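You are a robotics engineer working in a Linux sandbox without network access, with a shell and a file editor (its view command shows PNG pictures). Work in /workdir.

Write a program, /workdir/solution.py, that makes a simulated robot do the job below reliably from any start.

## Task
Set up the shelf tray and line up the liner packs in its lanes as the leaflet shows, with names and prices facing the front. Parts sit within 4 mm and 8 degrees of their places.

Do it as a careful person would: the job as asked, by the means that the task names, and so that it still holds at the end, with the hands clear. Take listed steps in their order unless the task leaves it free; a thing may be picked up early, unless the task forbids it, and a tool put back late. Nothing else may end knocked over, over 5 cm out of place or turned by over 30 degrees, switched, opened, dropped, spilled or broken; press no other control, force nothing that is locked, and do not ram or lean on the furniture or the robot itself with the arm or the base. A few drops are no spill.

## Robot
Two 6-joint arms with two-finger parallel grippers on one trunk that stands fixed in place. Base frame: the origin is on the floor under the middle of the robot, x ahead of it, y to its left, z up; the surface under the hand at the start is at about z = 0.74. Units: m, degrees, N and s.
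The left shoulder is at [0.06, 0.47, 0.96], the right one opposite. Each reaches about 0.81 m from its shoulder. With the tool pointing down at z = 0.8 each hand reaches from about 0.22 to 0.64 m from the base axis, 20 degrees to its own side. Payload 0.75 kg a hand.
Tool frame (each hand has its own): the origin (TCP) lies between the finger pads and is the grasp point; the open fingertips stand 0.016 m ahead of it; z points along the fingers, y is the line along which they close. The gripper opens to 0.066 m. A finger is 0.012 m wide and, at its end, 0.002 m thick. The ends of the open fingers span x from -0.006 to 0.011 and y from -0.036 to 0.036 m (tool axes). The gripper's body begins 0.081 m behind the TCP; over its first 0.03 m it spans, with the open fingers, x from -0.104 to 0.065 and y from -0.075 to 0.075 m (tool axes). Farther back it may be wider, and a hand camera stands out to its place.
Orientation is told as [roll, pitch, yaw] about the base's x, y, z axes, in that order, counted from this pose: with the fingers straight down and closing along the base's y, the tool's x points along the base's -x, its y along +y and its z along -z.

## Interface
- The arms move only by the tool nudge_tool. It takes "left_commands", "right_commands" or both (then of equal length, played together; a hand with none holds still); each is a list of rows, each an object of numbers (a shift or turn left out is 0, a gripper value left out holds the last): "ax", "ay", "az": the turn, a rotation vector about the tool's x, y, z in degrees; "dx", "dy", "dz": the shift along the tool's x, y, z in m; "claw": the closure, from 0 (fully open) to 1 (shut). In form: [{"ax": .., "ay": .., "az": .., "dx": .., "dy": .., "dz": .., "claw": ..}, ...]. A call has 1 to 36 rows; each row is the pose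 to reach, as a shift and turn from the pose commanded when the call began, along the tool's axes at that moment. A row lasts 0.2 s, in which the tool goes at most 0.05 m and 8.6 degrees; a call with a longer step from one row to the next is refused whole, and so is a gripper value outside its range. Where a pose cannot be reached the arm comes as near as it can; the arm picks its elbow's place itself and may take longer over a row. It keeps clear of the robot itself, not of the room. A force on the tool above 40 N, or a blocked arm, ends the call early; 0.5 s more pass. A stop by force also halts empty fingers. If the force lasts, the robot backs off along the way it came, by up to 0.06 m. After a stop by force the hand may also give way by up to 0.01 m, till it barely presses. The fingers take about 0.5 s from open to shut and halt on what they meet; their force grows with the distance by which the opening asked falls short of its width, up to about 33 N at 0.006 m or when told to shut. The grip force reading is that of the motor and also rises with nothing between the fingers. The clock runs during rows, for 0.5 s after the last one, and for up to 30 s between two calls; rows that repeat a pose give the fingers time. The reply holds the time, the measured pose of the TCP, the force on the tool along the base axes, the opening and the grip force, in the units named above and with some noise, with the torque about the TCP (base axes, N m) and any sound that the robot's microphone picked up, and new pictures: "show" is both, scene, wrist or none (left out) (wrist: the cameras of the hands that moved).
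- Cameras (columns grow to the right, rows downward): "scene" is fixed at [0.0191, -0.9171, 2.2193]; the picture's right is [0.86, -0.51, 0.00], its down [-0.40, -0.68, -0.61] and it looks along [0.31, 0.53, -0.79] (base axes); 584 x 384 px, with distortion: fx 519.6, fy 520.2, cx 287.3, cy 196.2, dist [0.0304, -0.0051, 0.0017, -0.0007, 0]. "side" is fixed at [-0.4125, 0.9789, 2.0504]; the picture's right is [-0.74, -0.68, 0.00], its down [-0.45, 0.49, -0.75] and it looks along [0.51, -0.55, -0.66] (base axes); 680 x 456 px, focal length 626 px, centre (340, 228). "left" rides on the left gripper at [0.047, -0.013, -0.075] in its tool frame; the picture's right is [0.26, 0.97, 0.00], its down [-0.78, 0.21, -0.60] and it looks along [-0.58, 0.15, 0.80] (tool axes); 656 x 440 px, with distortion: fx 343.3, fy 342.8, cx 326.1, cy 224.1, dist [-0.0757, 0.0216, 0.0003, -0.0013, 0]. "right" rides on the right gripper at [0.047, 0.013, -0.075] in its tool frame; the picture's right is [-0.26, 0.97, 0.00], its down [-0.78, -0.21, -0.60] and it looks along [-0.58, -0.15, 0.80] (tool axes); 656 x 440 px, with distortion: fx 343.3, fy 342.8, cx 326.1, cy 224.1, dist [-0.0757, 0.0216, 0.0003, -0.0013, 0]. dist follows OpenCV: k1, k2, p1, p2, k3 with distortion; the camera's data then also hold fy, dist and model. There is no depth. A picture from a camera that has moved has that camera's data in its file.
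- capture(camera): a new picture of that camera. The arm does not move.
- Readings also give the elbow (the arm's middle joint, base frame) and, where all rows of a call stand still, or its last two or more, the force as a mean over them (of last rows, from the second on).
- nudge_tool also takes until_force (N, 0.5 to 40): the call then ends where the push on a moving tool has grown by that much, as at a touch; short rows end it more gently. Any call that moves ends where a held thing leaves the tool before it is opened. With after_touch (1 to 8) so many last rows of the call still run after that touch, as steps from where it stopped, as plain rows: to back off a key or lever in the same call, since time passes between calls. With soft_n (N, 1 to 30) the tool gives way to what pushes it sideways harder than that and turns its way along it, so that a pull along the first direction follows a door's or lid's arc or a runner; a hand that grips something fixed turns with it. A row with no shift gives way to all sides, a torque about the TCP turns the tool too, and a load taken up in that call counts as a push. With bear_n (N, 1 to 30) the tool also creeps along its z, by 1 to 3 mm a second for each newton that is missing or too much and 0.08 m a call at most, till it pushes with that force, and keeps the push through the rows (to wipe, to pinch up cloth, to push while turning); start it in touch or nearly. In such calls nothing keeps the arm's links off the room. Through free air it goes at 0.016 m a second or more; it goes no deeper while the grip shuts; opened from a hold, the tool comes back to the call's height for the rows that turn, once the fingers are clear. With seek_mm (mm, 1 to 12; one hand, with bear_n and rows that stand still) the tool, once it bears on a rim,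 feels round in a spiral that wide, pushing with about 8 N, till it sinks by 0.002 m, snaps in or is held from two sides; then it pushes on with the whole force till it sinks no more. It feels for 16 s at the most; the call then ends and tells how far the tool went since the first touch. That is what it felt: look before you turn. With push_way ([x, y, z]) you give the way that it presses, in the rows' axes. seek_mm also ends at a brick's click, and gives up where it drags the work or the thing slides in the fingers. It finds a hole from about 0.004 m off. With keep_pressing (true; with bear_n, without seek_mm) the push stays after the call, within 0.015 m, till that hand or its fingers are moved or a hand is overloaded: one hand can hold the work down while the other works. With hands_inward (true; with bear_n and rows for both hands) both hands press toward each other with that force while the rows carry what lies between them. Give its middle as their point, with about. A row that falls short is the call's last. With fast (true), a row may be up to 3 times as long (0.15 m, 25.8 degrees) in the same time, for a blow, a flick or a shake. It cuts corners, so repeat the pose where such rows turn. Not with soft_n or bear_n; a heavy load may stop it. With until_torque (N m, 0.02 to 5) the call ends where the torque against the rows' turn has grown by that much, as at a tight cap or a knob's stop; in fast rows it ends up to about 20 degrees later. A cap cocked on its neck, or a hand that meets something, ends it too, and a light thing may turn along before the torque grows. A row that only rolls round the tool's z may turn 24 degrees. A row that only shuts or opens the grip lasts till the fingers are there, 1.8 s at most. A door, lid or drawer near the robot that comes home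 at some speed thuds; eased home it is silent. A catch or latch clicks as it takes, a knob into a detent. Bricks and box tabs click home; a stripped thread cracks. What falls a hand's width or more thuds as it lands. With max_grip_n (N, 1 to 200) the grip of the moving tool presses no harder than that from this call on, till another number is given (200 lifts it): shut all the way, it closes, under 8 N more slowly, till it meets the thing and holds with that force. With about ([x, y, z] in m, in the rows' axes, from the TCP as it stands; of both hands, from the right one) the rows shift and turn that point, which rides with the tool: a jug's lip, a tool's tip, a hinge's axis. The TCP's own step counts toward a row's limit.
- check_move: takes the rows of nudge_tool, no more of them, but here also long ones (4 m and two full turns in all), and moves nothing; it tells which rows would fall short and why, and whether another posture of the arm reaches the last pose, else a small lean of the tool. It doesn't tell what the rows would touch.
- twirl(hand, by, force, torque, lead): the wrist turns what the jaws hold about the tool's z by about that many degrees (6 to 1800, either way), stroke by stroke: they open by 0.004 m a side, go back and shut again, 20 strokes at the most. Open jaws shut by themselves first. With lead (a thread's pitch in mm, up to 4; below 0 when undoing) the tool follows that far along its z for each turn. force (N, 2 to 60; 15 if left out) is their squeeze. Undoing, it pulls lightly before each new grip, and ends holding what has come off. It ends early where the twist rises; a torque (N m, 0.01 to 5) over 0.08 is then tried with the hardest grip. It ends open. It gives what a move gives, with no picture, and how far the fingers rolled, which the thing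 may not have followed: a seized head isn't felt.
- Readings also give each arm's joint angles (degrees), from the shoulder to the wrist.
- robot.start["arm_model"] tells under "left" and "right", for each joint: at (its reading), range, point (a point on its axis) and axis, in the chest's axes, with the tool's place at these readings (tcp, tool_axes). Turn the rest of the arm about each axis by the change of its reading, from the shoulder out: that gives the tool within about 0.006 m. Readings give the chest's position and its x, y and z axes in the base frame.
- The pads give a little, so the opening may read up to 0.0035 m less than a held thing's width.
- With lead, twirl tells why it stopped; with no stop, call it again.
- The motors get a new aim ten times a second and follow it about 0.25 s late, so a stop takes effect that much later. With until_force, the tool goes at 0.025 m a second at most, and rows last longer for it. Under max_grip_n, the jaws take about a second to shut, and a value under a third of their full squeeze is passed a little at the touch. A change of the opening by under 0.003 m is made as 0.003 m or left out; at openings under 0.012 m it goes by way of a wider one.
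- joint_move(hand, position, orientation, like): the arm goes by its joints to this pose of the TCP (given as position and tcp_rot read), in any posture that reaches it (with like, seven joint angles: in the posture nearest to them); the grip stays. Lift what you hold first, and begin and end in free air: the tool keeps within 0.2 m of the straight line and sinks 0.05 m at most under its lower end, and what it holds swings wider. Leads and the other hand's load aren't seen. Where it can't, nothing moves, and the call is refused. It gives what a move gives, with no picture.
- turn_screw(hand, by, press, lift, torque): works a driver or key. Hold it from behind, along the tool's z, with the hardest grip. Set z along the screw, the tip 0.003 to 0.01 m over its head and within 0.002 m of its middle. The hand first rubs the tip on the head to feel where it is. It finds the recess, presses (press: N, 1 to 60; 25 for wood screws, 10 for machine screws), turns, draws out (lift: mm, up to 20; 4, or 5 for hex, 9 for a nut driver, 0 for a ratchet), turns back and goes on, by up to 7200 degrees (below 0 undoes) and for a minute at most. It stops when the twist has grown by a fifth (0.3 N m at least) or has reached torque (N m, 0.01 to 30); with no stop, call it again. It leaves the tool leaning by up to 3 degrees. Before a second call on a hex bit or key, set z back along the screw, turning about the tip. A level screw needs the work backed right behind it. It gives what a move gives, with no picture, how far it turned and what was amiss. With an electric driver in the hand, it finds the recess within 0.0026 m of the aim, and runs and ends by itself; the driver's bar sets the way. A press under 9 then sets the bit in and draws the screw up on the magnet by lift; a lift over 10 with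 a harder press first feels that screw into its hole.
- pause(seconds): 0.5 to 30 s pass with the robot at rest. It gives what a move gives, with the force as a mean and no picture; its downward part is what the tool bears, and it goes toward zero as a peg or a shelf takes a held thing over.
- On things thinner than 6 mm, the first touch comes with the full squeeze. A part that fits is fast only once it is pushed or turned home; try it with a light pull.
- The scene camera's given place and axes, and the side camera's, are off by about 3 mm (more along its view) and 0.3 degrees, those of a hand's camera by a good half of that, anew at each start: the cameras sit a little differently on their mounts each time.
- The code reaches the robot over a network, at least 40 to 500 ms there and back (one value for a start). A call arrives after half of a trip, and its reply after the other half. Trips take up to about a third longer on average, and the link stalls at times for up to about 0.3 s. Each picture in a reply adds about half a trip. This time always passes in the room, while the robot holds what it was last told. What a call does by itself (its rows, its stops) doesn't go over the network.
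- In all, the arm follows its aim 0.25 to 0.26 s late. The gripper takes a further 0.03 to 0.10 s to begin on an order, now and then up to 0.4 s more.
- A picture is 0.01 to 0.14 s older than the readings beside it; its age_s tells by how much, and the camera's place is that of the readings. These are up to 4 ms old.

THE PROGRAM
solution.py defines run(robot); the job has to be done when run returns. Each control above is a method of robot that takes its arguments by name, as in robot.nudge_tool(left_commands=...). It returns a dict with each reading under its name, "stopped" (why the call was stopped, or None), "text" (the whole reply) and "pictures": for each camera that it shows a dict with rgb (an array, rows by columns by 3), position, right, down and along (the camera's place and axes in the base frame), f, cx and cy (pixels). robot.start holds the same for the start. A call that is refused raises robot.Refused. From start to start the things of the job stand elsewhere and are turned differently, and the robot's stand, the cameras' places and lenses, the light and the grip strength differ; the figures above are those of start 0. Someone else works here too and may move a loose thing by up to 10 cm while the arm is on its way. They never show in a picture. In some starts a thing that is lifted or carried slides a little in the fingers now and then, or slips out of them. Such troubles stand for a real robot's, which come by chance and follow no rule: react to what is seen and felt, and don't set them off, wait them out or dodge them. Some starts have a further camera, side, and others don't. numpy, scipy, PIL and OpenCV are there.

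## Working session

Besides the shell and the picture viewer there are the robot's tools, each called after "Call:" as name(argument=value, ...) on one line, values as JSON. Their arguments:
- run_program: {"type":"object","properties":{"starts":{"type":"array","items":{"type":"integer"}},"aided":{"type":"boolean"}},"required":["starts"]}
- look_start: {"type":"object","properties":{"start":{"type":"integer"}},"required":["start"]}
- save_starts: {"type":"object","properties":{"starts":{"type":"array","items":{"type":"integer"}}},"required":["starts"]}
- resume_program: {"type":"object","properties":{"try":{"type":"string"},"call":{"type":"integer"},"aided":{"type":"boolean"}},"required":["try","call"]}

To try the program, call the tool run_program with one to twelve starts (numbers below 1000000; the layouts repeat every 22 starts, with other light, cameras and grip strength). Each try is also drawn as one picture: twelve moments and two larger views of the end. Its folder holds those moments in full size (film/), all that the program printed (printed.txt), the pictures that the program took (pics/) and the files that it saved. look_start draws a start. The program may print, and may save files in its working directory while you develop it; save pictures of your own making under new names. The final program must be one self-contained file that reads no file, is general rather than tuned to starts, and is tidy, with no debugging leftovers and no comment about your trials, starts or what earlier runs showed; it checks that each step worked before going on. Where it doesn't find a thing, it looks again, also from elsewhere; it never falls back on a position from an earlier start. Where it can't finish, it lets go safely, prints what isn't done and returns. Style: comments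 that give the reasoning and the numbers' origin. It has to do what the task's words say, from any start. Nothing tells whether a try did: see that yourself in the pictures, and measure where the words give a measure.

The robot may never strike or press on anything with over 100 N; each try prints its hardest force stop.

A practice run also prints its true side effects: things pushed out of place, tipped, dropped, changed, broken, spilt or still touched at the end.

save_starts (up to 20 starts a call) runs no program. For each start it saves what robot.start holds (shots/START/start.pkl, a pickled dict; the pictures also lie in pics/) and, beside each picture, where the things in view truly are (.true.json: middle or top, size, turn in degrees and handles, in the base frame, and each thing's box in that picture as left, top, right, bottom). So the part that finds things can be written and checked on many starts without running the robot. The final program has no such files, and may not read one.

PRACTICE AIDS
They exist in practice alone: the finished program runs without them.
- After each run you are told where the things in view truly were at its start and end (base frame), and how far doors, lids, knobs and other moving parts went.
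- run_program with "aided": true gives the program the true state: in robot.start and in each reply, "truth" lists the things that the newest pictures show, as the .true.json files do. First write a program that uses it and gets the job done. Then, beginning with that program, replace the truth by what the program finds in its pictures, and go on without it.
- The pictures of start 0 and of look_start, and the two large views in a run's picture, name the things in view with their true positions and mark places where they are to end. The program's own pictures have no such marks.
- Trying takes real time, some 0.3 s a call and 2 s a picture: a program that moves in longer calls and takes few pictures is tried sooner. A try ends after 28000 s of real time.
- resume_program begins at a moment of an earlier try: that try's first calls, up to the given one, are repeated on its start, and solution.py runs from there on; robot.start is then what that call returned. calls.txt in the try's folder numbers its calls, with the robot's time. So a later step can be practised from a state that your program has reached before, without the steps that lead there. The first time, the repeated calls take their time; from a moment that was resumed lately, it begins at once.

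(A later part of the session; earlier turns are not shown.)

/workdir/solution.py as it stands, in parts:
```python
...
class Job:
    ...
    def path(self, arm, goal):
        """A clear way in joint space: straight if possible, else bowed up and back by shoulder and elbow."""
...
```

```bash
cd /workdir && ls runs/070_start197/pics | grep png | tail -120 | tr '\n' ' '; echo; grep -c capture runs/070_start197/calls.txt; awk '$1<=716 && $4=="capture"' runs/070_start197/calls.txt | wc -l; ls dev
```

```text
707_left.png 709_left.png 711_left.png 713_left.png 715_left.png 717_left.png 719_left.png 721_left.png 725_left.png 727_left.png 729_left.png 731_left.png 733_left.png 735_left.png 737_left.png 739_left.png 744_right.png 751_right.png 753_right.png 756_right.png 758_right.png 760_right.png 764_right.png 768_right.png 780_right.png 782_right.png 784_right.png 786_left.png 788_right.png 791_right.png 794_right.png 796_right.png 798_left.png 800_left.png 802_right.png 804_right.png 807_right.png 809_right.png 811_left.png 813_right.png 815_left.png 817_left.png 819_left.png 821_right.png 823_left.png 825_right.png 828_right.png 830_left.png 832_left.png 834_left.png 836_left.png 838_left.png 840_left.png 842_left.png 844_left.png 849_left.png 851_left.png 853_left.png 857_right.png 860_left.png 862_left.png 864_left.png 866_left.png 869_right.png 871_right.png 874_left.png 876_left.png 878_left.png 881_left.png 884_right.png 887_left.png 890_right.png 892_right.png 894_right.png 897_left.png 900_right.png 903_left.png 905_left.png 909_right.png 911_right.png 913_right.png 915_right.png 917_right.png 919_right.png 921_right.png 923_right.png 925_right.png 927_right.png 929_left.png 931_right.png 934_right.png 937_right.png 939_right.png 941_left.png 943_left.png 945_right.png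 947_right.png 949_right.png 951_right.png 954_left.png 956_right.png 958_left.png 960_left.png 962_left.png 964_right.png 966_left.png 968_right.png 971_right.png 974_left.png 976_left.png 978_left.png 980_left.png 982_left.png 984_left.png 986_left.png 988_left.png 991_left.png 993_left.png 995_left.png 999_right.png 
338
155
arm0.py
ba.pkl
ba.py
base.py
cal.pkl
cal009.pkl
e1.py
e2.py
ed.py
ef.py
fake.py
geo.py
grab.py
harness.py
kin.py
mounts.pkl
moves.py
off.py
peek.pkl
peek.txt
pics.py
plan1.py
plan2.py
plan3.py
t1.py
t10.py
t100.py
t101.py
t102.py
t103.py
t104.py
t105.py
t106.pkl
t106.py
t107.py
t108.py
t109.py
t11.py
t110.py
t111.py
t112.py
t113.py
t114.py
t115.py
t116.py
t117.py
t118.py
t119.py
t12.py
t120.py
t13.py
t130.py
t131.py
t132.py
t133.py
t134.py
t135.py
t136.py
t137.py
t138.py
t139.py
t14.py
t140.py
t141.py
t142.py
t143.py
t144.py
t145.py
t146.py
t147.py
t148.py
t15.py
t150.py
t151.py
t152.py
t153.py
t154.py
t16.py
t17.py
t18.pkl
t18.py
t19.py
t2.py
t20.py
t21.py
t22.py
t23.py
t24.py
t25.py
t26.py
t27.py
t28.py
t29.py
t3.py
t30.py
t31.py
t32.py
t33.py
t34.py
t35.py
t36.py
t37.py
t38.py
t4.py
t40.py
t41.py
t42.py
t43.py
t44.py
t45.py
t46.py
t47.py
t48.py
t49.py
t5.py
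t50.py
t51.py
t52.py
t53.py
t54.py
t55.py
t6.py
t60.py
t61.py
t62.py
t63.py
t64.py
t65.py
t66.py
t67.py
t68.py
t69.py
t7.py
t70.py
t71.py
t72.py
t73.py
t74.py
t75.py
t76.py
t77.py
t78.py
t79.py
t8.py
t80.py
t81.py
t82.py
t83.py
t84.py
t85.py
t86.py
t87.py
t9.py
t90.py
t91.py
t92.py
t93.py
t94.py
t95.py
t96.py
t97.py
t98.py
t99.py
tl.py
traym.py
variants.py
vz.py
x1.py
x_body.txt
```

```bash
cd /workdir && sed -n 1309,1346p solution.py && python3 - <<'EOF'
from PIL import Image
import os
d='runs/070_start197/pics/'
names=[n for n in ['739_left.png','744_right.png','751_right.png','753_right.png'] if os.path.exists(d+n)]
print(names)
EOF
ls runs/071_start197 runs/071_start197/film; awk '$4=="capture"{n++} $1>=700 && $1<=722 {print $0, n}' runs/070_start197/calls.txt | head -30
```

```text
        return None

    def travel(self, arm, goal):
        """Takes an arm over the parts to these joint angles. Ends early if what it holds slips out."""
        arm.rise()
        for _ in range(4):
            if not arm.command_known:
                arm.jump(arm.q - play(arm.side, arm.q)[0])
            path = self.path(arm, goal)
            if path is None and not self.parked(arm.other):
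                self.park(arm.other)
                path = self.path(arm, goal)
            if path is None:
                break
            if arm.follow(path) or self.dropped(arm):
                return
        raise Stuck(f"the {arm.name} arm finds no way")

    def rest(self, arm):
        return solve(arm.side, pose(DOWN, (0.3, 0.5 * arm.side, 1.03)))

    def parked(self, arm):
        return np.abs(arm.q - self.rest(arm)).max() < 6

    def park(self, arm):
        if not self.parked(arm):
            self.travel(arm, self.rest(arm))

    def dropped(self, arm):
        """Notes it if the held part has left the fingers."""
        told = "left the tool" in (arm.stop or "")
        lost = arm.held is not None and (told or not arm.grips(arm.held.span(inv(arm.held.T))))
        if lost:
            self.forget(arm.held)
        return lost

    def forget(self, part):
        self.lost_at, self.searched = np.r_[part.world()[:2, 3], MAT_TOP + 35 * MM], False
['739_left.png', '744_right.png', '751_right.png', '753_right.png']
runs/071_start197:
calls.txt
film
film.png
printed.txt
solution.py

runs/071_start197/film:
00_0s.png
01_49s.png
02_108s.png
03_176s.png
04_288s.png
05_405s.png
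06_630s.png
07_872s.png
08_1085s.png
09_1269s.png
10_1566s.png
11_1763s.png
700 1722.7 s capture 153
701 1724.1 s nudge_tool 153
702 1725.9 s nudge_tool 153
703 1728.7 s nudge_tool 153
704 1728.9 s capture 154
705 1735.2 s nudge_tool 154
706 1739.5 s nudge_tool 154
707 1739.8 s capture 155
708 1743.5 s nudge_tool 155
709 1744.9 s nudge_tool 155
710 1747.5 s nudge_tool 155
711 1749.9 s nudge_tool 155
712 1751.6 s nudge_tool 155
713 1754.0 s nudge_tool 155
714 1756.5 s nudge_tool 155
715 1760.8 s nudge_tool 155
716 1762.8 s nudge_tool 155
717 1763.8 s joint_move 155
718 1767.4 s nudge_tool 155
719 1767.6 s capture 156
720 1770.4 s nudge_tool 156
721 1770.7 s capture 157
722 1774.9 s nudge_tool 157
```

View /workdir/runs/071_start197/film.png

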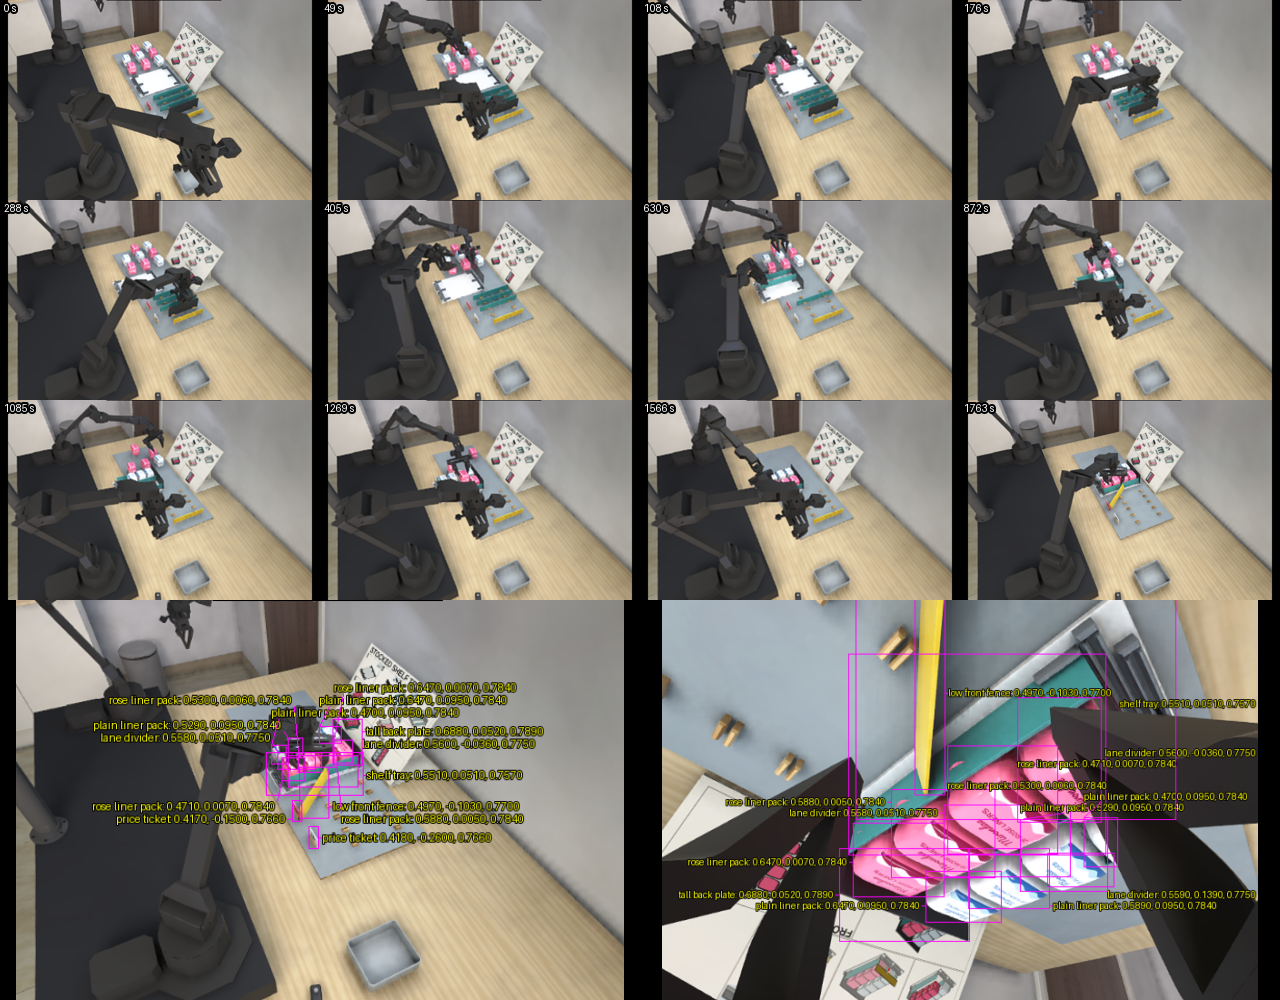

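```bash
cd /workdir && for d in runs/070_start*; do echo "$d: calls $(wc -l < $d/calls.txt); joint_moves at $(awk '$4=="joint_move"{printf "%s(%ss) ",$1,$2}' $d/calls.txt); $(tail -1 $d/printed.txt)"; done; cat > solution.py <<'EOF'
def run(robot):
    print("STOPPED:", robot.start.get("stopped"))
    print("\n".join(line for line in robot.start["text"].splitlines() if "position" in line or "gap" in line or "force" in line or "sound" in line))
EOF
```

```text
runs/070_start189: calls 824; joint_moves at 1(2.0s) 2(3.5s) 357(862.7s) ; All parts are in their places.
runs/070_start197: calls 1143; joint_moves at 1(1.8s) 2(3.5s) 717(1763.8s) ; Not in place: fence, plain ticket, rose ticket.
runs/070_start198: calls 811; joint_moves at 1(1.8s) 2(3.6s) ; All parts are in their places.
runs/070_start199: calls 829; joint_moves at 1(1.4s) 2(3.0s) ; All parts are in their places.
runs/070_start200: calls 876; joint_moves at 1(2.0s) 2(4.0s) 734(1718.3s) ; All parts are in their places.
runs/070_start201: calls 1078; joint_moves at 1(2.2s) 2(4.0s) ; All parts are in their places.
runs/070_start202: calls 807; joint_moves at 1(1.7s) 2(4.1s) ; All parts are in their places.
runs/070_start203: calls 779; joint_moves at 1(2.0s) 2(3.9s) ; All parts are in their places.
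runs/070_start204: calls 791; joint_moves at 1(2.2s) 2(4.4s) 5(9.3s) 7(11.8s) ; All parts are in their places.
runs/070_start205: calls 832; joint_moves at 1(2.0s) 2(3.9s) 5(8.6s) 8(13.0s) 9(14.9s) 11(17.2s) 315(763.9s) ; All parts are in their places.
runs/070_start206: calls 762; joint_moves at 1(2.1s) 2(4.0s) ; All parts are in their places.
runs/070_start207: calls 992; joint_moves at 1(1.7s) 2(3.3s) 279(710.1s) ; All parts are in their places.
```

Call:
resume_program(try="070_start197", call=715)

```text
start 197: the program ran to its end; ended at 1761 s after 0 calls; force stops 0; side effects: none; picture: runs/072_start197/film.png
truly, at the start (base frame, m): lane divider middle [0.588, -0.11, 0.769], turned -90.0 degrees; lane divider middle [0.588, -0.16, 0.769], turned -90.0 degrees; lane divider middle [0.588, -0.21, 0.769], turned -90.0 degrees; tall back plate middle [0.588, -0.264, 0.783], turned 0.0 degrees; low front fence middle [0.588, -0.32, 0.767], turned 0.0 degrees; plain liner pack middle [0.658, 0.425, 0.778], turned -86.0 degrees; plain liner pack middle [0.658, 0.215, 0.778], turned -86.0 degrees; plain liner pack middle [0.553, 0.32, 0.778], turned -90.0 degrees; plain liner pack middle [0.448, 0.32, 0.778], turned -93.0 degrees; price ticket middle [0.418, -0.26, 0.766], turned -90.0 degrees; rose liner pack middle [0.658, 0.32, 0.778], turned -96.0 degrees; rose liner pack middle [0.553, 0.425, 0.778], turned -92.0 degrees; rose liner pack middle [0.553, 0.215, 0.778], turned -91.0 degrees; rose liner pack middle [0.448, 0.215, 0.778], turned -96.0 degrees; price ticket middle [0.418, -0.15, 0.766], turned -90.0 degrees; security tag middle [0.248, -0.64, 0.75], turned -110.0 degrees
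truly, at the end (base frame, m): lane divider middle [0.558, 0.051, 0.775], turned -90.0 degrees; lane divider middle [0.56, -0.036, 0.775], turned -90.0 degrees; lane divider middle [0.559, 0.139, 0.775], turned -90.0 degrees; tall back plate middle [0.688, 0.052, 0.789], turned 90.0 degrees; low front fence middle [0.497, -0.103, 0.77], turned 41.0 degrees; plain liner pack middle [0.529, 0.095, 0.784], turned -90.0 degrees; plain liner pack middle [0.47, 0.095, 0.784], turned -89.0 degrees; plain liner pack middle [0.589, 0.095, 0.784], turned -90.0 degrees; plain liner pack middle [0.647, 0.095, 0.784], turned -90.0 degrees; price ticket middle [0.418, -0.26, 0.766], turned -90.0 degrees; rose liner pack middle [0.471, 0.007, 0.784], turned -89.0 degrees; rose liner pack middle [0.647, 0.007, 0.784], turned -89.0 degrees; rose liner pack middle [0.588, 0.005, 0.784], turned -89.0 degrees; rose liner pack middle [0.53, 0.006, 0.784], turned -90.0 degrees; price ticket middle [0.417, -0.15, 0.766], turned -90.0 degrees; shelf tray middle [0.551, 0.051, 0.757], turned -90.0 degrees
STOPPED: stopped in row 15 (right hand): the held thing left the tool; the commanded pose is now the measured one
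left_position: [0.3018, 0.501, 1.0312]
left_force: [0.0, -0.1, 1.0]
left_finger_gap: 0.0659
left_grasp_force: 0.2
right_position: [0.4857, -0.0991, 0.8788]
right_force: [7.4, 7.3, 1.9]
right_finger_gap: 0.0
right_grasp_force: 19.0
chest position: [-0.0001, -0.0001, 0.96]
```

```bash
cd /workdir && cp solution.py dev/probe.py && cp old/solution_070.py solution.py && md5sum solution.py
```

```text
23a8963f8f2f180ae11918f59ec41786  solution.py
```

```bash
cd /workdir && sed -n 200,312p solution.py && sed -n 536,600p solution.py && sed -n 745,880p solution.py
```

```text
            if (np.abs(apply(T, a.middle) - b.middle) < b.half + np.abs(T[:3, :3]) @ a.half + enough).all():
                enough = min(b.clearance(apply(T, a.samples), enough), a.clearance(apply(inv(T), b.corners), enough))
    return enough


# ---------------------------------------------------------------- the kit (mm, measured in close-up pictures)

MAT_TOP = 0.748                 # m; the mat is 8 mm thick and lies on the table
FLOOR, RAIL_TOP = 5.5, 17.6     # above the tray's underside
BACK_X, FENCE_X, TICKET_X = 137.9, -122.0, -136.8       # the cross slots, from the tray's middle
LANE = 88.4                     # from divider to divider
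PACK_X = (96.5, 37.4, -21.7, -80.8)                     # measured in the leaflet's view from above
KINDS = {                       # length, thickness, height, colour
    "back plate": (192, 3, 70, "black"), "divider": (245, 3, 42, "teal"), "fence": (192, 3, 38, "yellow"),
    "plain ticket": (56, 3, 36, "plain"), "rose ticket": (56, 3, 36, "rose"),
    "plain pack": (73, 51, 59, "film"), "rose pack": (73, 51, 59, "film"),
}


def part_shape(kind, standing):
    """A part's solids; on the mat, the blocks of its stand and their shade hide a plate's lowest 10 mm."""
    length, thickness, height, colour = KINDS[kind]
    x, y = np.array([-0.5, 0.5]) * length, np.array([-0.5, 0.5]) * thickness
    solids = [(box(x, y, (0, height)), colour)]
    if colour in ("teal", "yellow"):        # the lower edge is bevelled
        solids = [(np.r_[box(x, y / 5, (0,)), box(x, y, (5, height))], colour)]
    if colour == "black":       # its glossy top edge shows light or dark, so the outline is put halfway across it
        solids = [(np.r_[box(x, y, (0, height - 5)), box(x, (0,), (height,))], colour)]
    if colour == "plain":       # only its top edge and its printed face are lighter than the mat
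        solids = [(box(x, y, (0, height)), "shade"), (box(x * 1.001, y * 1.01, (height, height + 0.1)), "white"),
                  (box(x * 1.001, (y[0] - 0.1, y[0]), (0, height - 0.1)), colour)]
    if standing and colour != "film":
        solids.append((box(x * 1.005, y * 1.2, (0, 10)), "film"))
    return Shape(solids)


SHAPES = {(kind, standing): part_shape(kind, standing) for kind in KINDS for standing in (False, True)}


# The ways in which a pack can rest: upright, on its back, on its front, upside down and on either end.
RESTS = [turn(X, 0), turn(X, -90), turn(X, 90), turn(X, 180), turn(Y, 90), turn(Y, -90)]


class Part(Frame):
    """A plate, ticket or pack. Origin: the middle of its underside; x runs along it; any print faces -y."""

    def __init__(self, kind, T, standing=True):
        super().__init__(T, None, SHAPES[kind, standing])
        self.kind, self.is_pack = kind, kind.endswith("pack")
        self.length, self.thickness, self.height = self.size = np.array(KINDS[kind][:3]) * MM

    def ends(self):
        """The ends of its underside, in its parent's frame."""
        return apply(self.T, box((-0.5, 0.5), (0,), (0,)) * self.length / MM)

    def middle(self):
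        return apply(self.world(), self.height / 2 * Z)

    def rest(self):
        """Which of the RESTS it is nearest to."""
        return int(np.argmax([R[2] @ self.world()[2, :3] for R in RESTS]))

    def resting(self, T, rest):
        """Its pose when it rests in one of these ways with its middle over the level pose T."""
        return T @ pose(RESTS[rest], np.abs(RESTS[rest][2]) @ self.size / 2 * Z) @ shift(z=-self.height / 2)

    def yaw(self):
        return yaw_of(self.world()[:3, :3] @ RESTS[self.rest()].T)

    def level(self, z):
        """Sets it squarely on ground at that height, so that the errors of one fit after another don't add up."""
        self.put(self.resting(flat(*self.middle()[:2], z, self.yaw()), self.rest()), self.parent)

    def span(self, G):
        """Its size between the fingers of a tool at G; if these lean, one tip and the other's pad meet it."""
        square = np.abs(G[:3, 1])
        return self.size[square.argmax()] + self.is_pack * 12 * MM * np.sqrt(max(1 - square.max() ** 2, 0))


def tray_shape():
    def rail(x, y, bevel, bevel_height):
        inner = [(a + bevel, b - bevel) for a, b in (sorted(x), sorted(y))]
        return np.r_[box(x, y, (FLOOR, RAIL_TOP - bevel_height)), box(*inner, (RAIL_TOP,))], "rail"

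    def slot_floor(x, y):
        return box(x, y, (FLOOR, FLOOR + 0.5)), "rail"

    solids = [(box((-145.7, 145.3), (-102, 102), (FLOOR - 0.1, FLOOR)), "white"),
              (box((-145.68, 145.28), (-101.98, 101.98), (0, FLOOR - 0.2)), "shade")]
    for x, y, half in ((BACK_X, 0, 97.5), (FENCE_X, 0, 97.5), (TICKET_X, LANE / 2, 29.3), (TICKET_X, -LANE / 2, 29.3)):
        solids.append(slot_floor((x - 4, x + (10 if y else 4)), (y - half, y + half)))
        for s in (-1, 1):
            solids.append(rail((x + 2 * s, x + 5.85 * s), (y - half, y + half), 1.6, 2.5))
            solids.append(rail((x - 5.9, x + 5.9), (y + half * s, y + (half + 3.85) * s), 1.6, 2.5))
    for y, x in itertools.product((-LANE, 0, LANE), ((-116, -84.7), (100.5, 132))):
        solids.append(slot_floor(x, (y - 2, y + 2)))
        solids += [rail(x, (y + 1.8 * s, y + 4.75 * s), 1.3, 3.2) for s in (-1, 1)]
    return Shape(solids)


def mat_shape():
    """The mat, the table round it and the leaflet that leans behind it; origin in the middle of its top."""
    return Shape([(box((-169.7, 169.7), (-430, 430), (-0.1, 0)), "mat"),
                  (box((-169.68, 169.68), (-429.98, 429.98), (-8, -0.2)), "rim"),
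                  (box((169.7, 182), (-430, 430), (-8, -7)), "shade"),
                  (box((-340, 300), (-900, 600), (-40, -8)), "table"),
                  (np.r_[box((178, 183), (-205, 205), (-8,)), box((258, 263), (-205, 205), (265,))], "leaflet")], 1.0)


PRINTS = {                      # the film, the light wave, the dark wave and lettering
    "plain pack": ((205, 220, 235), (125, 170, 215), (25, 75, 150)),
    "rose pack": ((230, 100, 150), (232, 175, 205), (125, 25, 65)),
}


class Fit:
    """Moves a frame, within its prior covariance, so that the things' outlines lie on the picture's edges.

    The frame is that of the things or of the camera. It is put back unless the fit is good: share is the part
    of the outline that lies on an edge, count the number of such points.
    """

    def __init__(self, view, things, scene, frame, prior, least=0.6):
        self.view, self.frame, self.start = view, frame, frame.T
        self.root, self.covariance = np.linalg.cholesky(prior), prior
        self.share = self.count = 0
        slack = 1.75 if COLOUR_NAMES.index("black") in things[0].shape.colour else 1     # glossy black edges wander
        for reach in (None, 5, 3.5, 2.5, 2):
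            if reach in (None, 5, 2.5):
                self.outline = Outline(view, things, scene)
            if len(self.outline.thing) < 10:
                break
            self.refine(reach * slack) if reach else self.search()
        else:
            on_edge = (np.abs(self.outline.misfit()) < 1.2 * slack) & (self.outline.clarity > 0.3)
            self.share, self.count = on_edge.mean(), on_edge.sum()
        self.moved = difference(self.start, frame.T)
        enough = 12 if things[0].shape.half.max() < 0.03 else 20        # tickets are small
        self.good = self.share >= least and self.count >= enough
        if not self.good:
            frame.T = self.start

    def search(self):
        """Scores random poses from the whole prior, on ever sharper pictures."""
        uv, J = self.outline.linearise(self.frame)
        k = np.unique(np.linspace(0, len(uv) - 1, 250).astype(int))
        uv, J, contrast, normal = uv[k], J[k] @ self.root, self.outline.contrast[k], self.outline.normal[k]
        way = contrast / (contrast ** 2).sum(1)[:, None]
        weights = np.c_[way * normal[:, :1], way * normal[:, 1:]].astype(np.float32)
        scatter = np.sqrt(6 * np.mean(J ** 2))
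        logs, (h, w) = np.log(self.view.rgb + 10), self.view.free.shape

        def score(candidates, k):
            blur = max(min(scatter / 4, 6) * 0.78 ** k, 1.3)
            image = cv2.GaussianBlur(logs, (0, 0), blur)
            gradient = np.dstack([cv2.Sobel(image, -1, 1, 0), cv2.Sobel(image, -1, 0, 1)]) * self.view.free[..., None]
            gradient[[0, -1]] = gradient[:, [0, -1]] = 0
            u = np.clip(uv[:, 0] + candidates @ J[:, 0].T + 0.5, 0, w - 1).astype(int)
            v = np.clip(uv[:, 1] + candidates @ J[:, 1].T + 0.5, 0, h - 1).astype(int)
            # Sobel's gain is 8; a blurred edge of the expected contrast has the slope 0.4 / blur.
            match = np.einsum("pnc,nc->pn", gradient[v, u], weights) * (blur / 3.2)
            return np.clip(match, -0.15, 0.6).sum(1)

        if scatter > 1.5:
            self.frame.T = self.start @ step(self.root @ evolve(score, 3000 if scatter > 10 else 800, 600, 8))

    def refine(self, reach):
        outline = self.outline
        outline.measure(reach)
        for _ in range(4):
            uv, J = outline.linearise(self.frame)
            J, r = np.einsum("ni,nik->nk", outline.normal, J) @ self.root, ((uv - outline.edge) * outline.normal).sum(1)
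            # Neighbouring points err alike, so each counts as if it were half the reach off.
            w = outline.clarity / (1 + (r / (0.3 * reach)) ** 2) ** 2 / (0.5 * reach) ** 2
            left = np.linalg.inv(np.eye(6) + J.T @ (J * w[:, None]))
            slope = np.linalg.solve(self.root, difference(self.start, self.frame.T)) + J.T @ (w * r)
            self.frame.T = self.frame.T @ step(-self.root @ left @ slope)
        self.covariance = self.root @ left @ self.root.T
        rosy = tint("rose pack", sample(view.rgb, view.project(top)[None])).mean() > 0.1
        if (not known and rosy == (pack.kind == "rose pack") and np.linalg.norm((pack.T[:3, 3] - view.eye())[:2]) < radius
                and fit_print(view, pack, scene, ON_MAT, least_seen=0.9) > 0.72):
            packs.append(pack)
    return packs


def support(scene, point):
    """The height and the colour of the tray's floor, the mat or the table, whichever is under a point."""
    tray, mat = (np.abs(apply(inv(thing.world()), point)[:2]) for thing in scene[:2])
    if (tray < (0.146, 0.102)).all():
        return MAT_TOP + FLOOR * MM, "white"
    return (MAT_TOP, "mat") if (mat < (0.17, 0.43)).all() else (MAT_TOP - 8 * MM, "table")


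def edges(rgb, pitch):
    """What changes within a few mm in a picture from above, capped: shade drops out, and highlights count little."""
    fine, coarse = (cv2.GaussianBlur(np.log(rgb + 10), (0, 0), blur * MM / pitch) for blur in (1.2, 4))
    return np.clip(fine - coarse, -0.15, 0.15)


def match_pack(view, pack, scene, radius, least, rests=None):
    """Moves a pack that may have fallen over to where its upper face and the ground round that match a steep view.

    It is sought within a radius: in these rests at any yaw, else as it is. Returns whether a match was that good.
    """
    yaws, pitch = np.arange(0, 360, 6), 2 * MM
    if rests is None:
        rests, yaws, pitch = [pack.rest()], pack.yaw() + np.arange(-14, 15, 2), 1 * MM
    others = [thing for thing in scene if isinstance(thing, Part) and thing is not pack]
    found, (x, y) = [], np.meshgrid(np.arange(-41.75, 42, 0.5), np.arange(-35.75, 36, 0.5))
    z, behind = support(scene, pack.middle())
    for rest in rests:
        half = np.abs(RESTS[rest]) @ pack.size / 2
        inside = (np.abs(x) < min(half[0] / MM, 35)) & (np.abs(y) < half[1] / MM - 0.5)     # the ends taper
        template = edges(np.where(inside[..., None], pack_face(pack.kind, rest, x, y), COLOURS[behind]), 0.5 * MM)
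        template = cv2.resize(template, None, fx=0.5 * MM / pitch, fy=0.5 * MM / pitch, interpolation=cv2.INTER_AREA)
        grid = ground(pack.middle(), (radius + 0.055,) * 2, pitch, z + 2 * half[2])
        uv, rays = view.project(grid), grid.reshape(-1, 3) - view.eye()
        free = view.shows(uv) & (cast(others, view.eye(), rays)[1] < 0).reshape(uv.shape[:2])
        for match, T in sweep(edges(sample(view.rgb, uv), pitch) * free[..., None], template, grid, yaws, least, 0.8):
            if all(np.linalg.norm(T[:2, 3] - other.middle()[:2]) > 45 * MM for other in others if other.is_pack):
                # A bare end fits part of any face, so a face counts the more, the more there is on it.
                found.append((match * template.std() ** 0.5, pack.resting(shift(z=z - MAT_TOP) @ T, rest)))
                break
    if found:
        pack.put(max(found, key=lambda f: f[0])[1], pack.parent)
    return bool(found)


def shows_price(view, ticket):
    """Whether a ticket's -y face is in view and has a price on it: dark between blank margins of the right hue."""
    T = ticket.world()
    price, *margins = (sample(view.rgb, view.project(apply(T, box(x, (-1.5,), range(18, 25))))[None]).mean((0, 1))
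                       for x in (range(-10, 11), range(-22, -18), range(19, 23)))
    # The digits take the middle down to about 0.6 of the darker margin; on the blank back it stays over 0.9.
    return (unit(apply(inv(T), view.eye()))[1] < -0.15 and price.sum() < 0.8 * np.sum(margins, 1).min()
            and (tint("rose pack", np.mean(margins, 0)) > 0.3) == (ticket.kind == "rose ticket"))


def likeness(view, scene):
    """For each colour of the plates, a picture that is high where pixels differ from the mat in that direction."""
    logs = np.log(view.rgb + 10)
    on_mat = view.colours(scene, 8) == COLOUR_NAMES.index("mat")
    red, green, blue = np.moveaxis(logs - np.median(logs[4::8, 4::8][on_mat | (on_mat.sum() < 20)], 0), 2, 0)
    coloured = 1.5 * np.maximum(np.hypot(red - green, blue - green) - 0.12, 0)
    # Wood is yellower than the mat by 0.3 and redder by 0.2, which mustn't count. White is told by red, which on
    # the bluish mat is the last channel to be overexposed.
    return {"teal": np.maximum(green - red, 0), "yellow": np.maximum(green - blue, 0.3),
            "rose": np.maximum(red - green, 0.2), "black": np.maximum(-green - coloured, 0), "plain": red - coloured}


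def has_its_face(view, plate, images):
    """Whether a ticket shows its price, or a plate its colour all over. Edge on, a black one mirrors the mat."""
    if plate.kind.endswith("ticket"):
        return shows_price(view, plate)
    uv = view.project(apply(plate.world(), box(np.linspace(-0.45, 0.45, 10) * plate.length / MM, (0,),
                                               np.array([0.5, 0.7, 0.9]) * plate.height / MM)))
    return np.mean((sample(images[KINDS[plate.kind][3]], uv[None])[0] > 0.35) | ~view.shows(uv)) > 0.8


def find_plates(view, scene, kinds):
    """Upright plates and tickets: a thin strip of ground above which all is in their colour, from foot to top."""
    plates, images = [], likeness(view, scene)
    grid = ground(view.eye(), (0.36, 0.36), 2 * MM, MAT_TOP)
    for kind in sorted(kinds, key=lambda kind: KINDS[kind][3] in ("black", "plain")):       # hues are surer than greys
        length, _, height, colour = KINDS[kind]
        image = cv2.dilate(images[colour].astype(np.float32), np.ones((3, 3)))
        heights = (height,) if colour == "plain" else (12, 0.7 * height, height)
        pixels = [view.project(grid + z * MM * Z) for z in heights]
        seen = np.all([view.shows(uv) for uv in pixels], 0)
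        foot = np.min([sample(image, uv) for uv in pixels], 0)
        strips = cv2.morphologyEx(foot, cv2.MORPH_TOPHAT, np.ones((11, 11))) * seen
        for level in (0.45, 0.3, 0.15) + (0.08,) * (colour == "plain"):      # white fades in a bright picture
            count, pieces = cv2.connectedComponents((strips > level).astype(np.uint8))
            for k in np.nonzero(np.bincount(pieces.ravel(), minlength=count)[1:] > 0.4 * length)[0] + 1:
                plate = fit_strip(view, kind, grid[pieces == k][:, :2], scene + plates)
                if plate and has_its_face(view, plate, images):
                    plates.append(plate)
    return plates


def fit_strip(view, kind, points, scene):
    """The plate that stands on a strip of ground, if its outline is there in the picture. Its -y faces the camera."""
    length = KINDS[kind][0]
    along = np.linalg.eigh(np.cov(points.T))[1][:, 1]
    offsets = (points - points.mean(0)) @ np.array([along, along[::-1] * (-1, 1)]).T
    seen, width = np.ptp(offsets, axis=0) / MM
    middle = points.mean(0) + along * (offsets[:, 0].min() + offsets[:, 0].max()) / 2
    along *= np.sign(along[::-1] * (-1, 1) @ (middle - view.eye()[:2]))
    plate = Part(kind, flat(*middle, MAT_TOP, np.arctan2(*along[::-1]) / DEG))
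    known = scene[:1] + [thing for thing in scene if isinstance(thing, Part)]       # the tray comes first
    if not (0.65 * length < seen < length + 25 and width < 22) or clearance([plate], known) < 2 * MM:
        return None
    prior = spread((3 + abs(length - seen) / 2, 2 + width / 4, 0.2), (1, 0.1, 400 / seen))
    fit = Fit(view, [plate], scene + [plate], plate, prior, least=0.75)
    return plate if fit.good and fit.covariance[0, 0] < (2 * MM) ** 2 and clearance([plate], known) > 2 * MM else None


# ---------------------------------------------------------------- the arms

# The arms' build, as in robot.start["arm_model"]. Joint angles (degrees) are counted alike for both arms.
SHOULDER = np.array([0.06, 0.47, 0.96])
UPPER, FORE, HAND, BEND = 0.30594, 0.3, 0.1997, 11.31
FLANGE = np.array([[0.0, 0, 1], [0, 1, 0], [-1, 0, 0]])
# Inside the joints' ranges. An elbow straighter than 39 degrees turns the joints' friction into a force reading
# near the 40 N stop, and a wrist straighter than 18 is close to its singular pose.
LOW = np.array([-120, -70, 39, -110, 18, -165])
HIGH = np.array([120, 66, 140, 110, 118, 165])
SLACK = np.array([8, 4, 8, 8, 7, 8])    # how far a move that was planned inside these limits may still pass them
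LIFT = 85 * MM          # carries a part's underside over the tallest one, the 70 mm back plate
# Spread of what the readings don't know: joint zeros (degrees), the shoulder's place (m) and lean (degrees),
# sag of joints 2 to 5 (degrees per N m), lengths of upper arm and forearm, and the fingers' place (m).
UNKNOWN = np.r_[[2.5] * 6, [7 * MM] * 3, [0.3] * 2, [0.3] * 4, [1.5 * MM] * 5]
RANDOM = np.random.default_rng(0)
```

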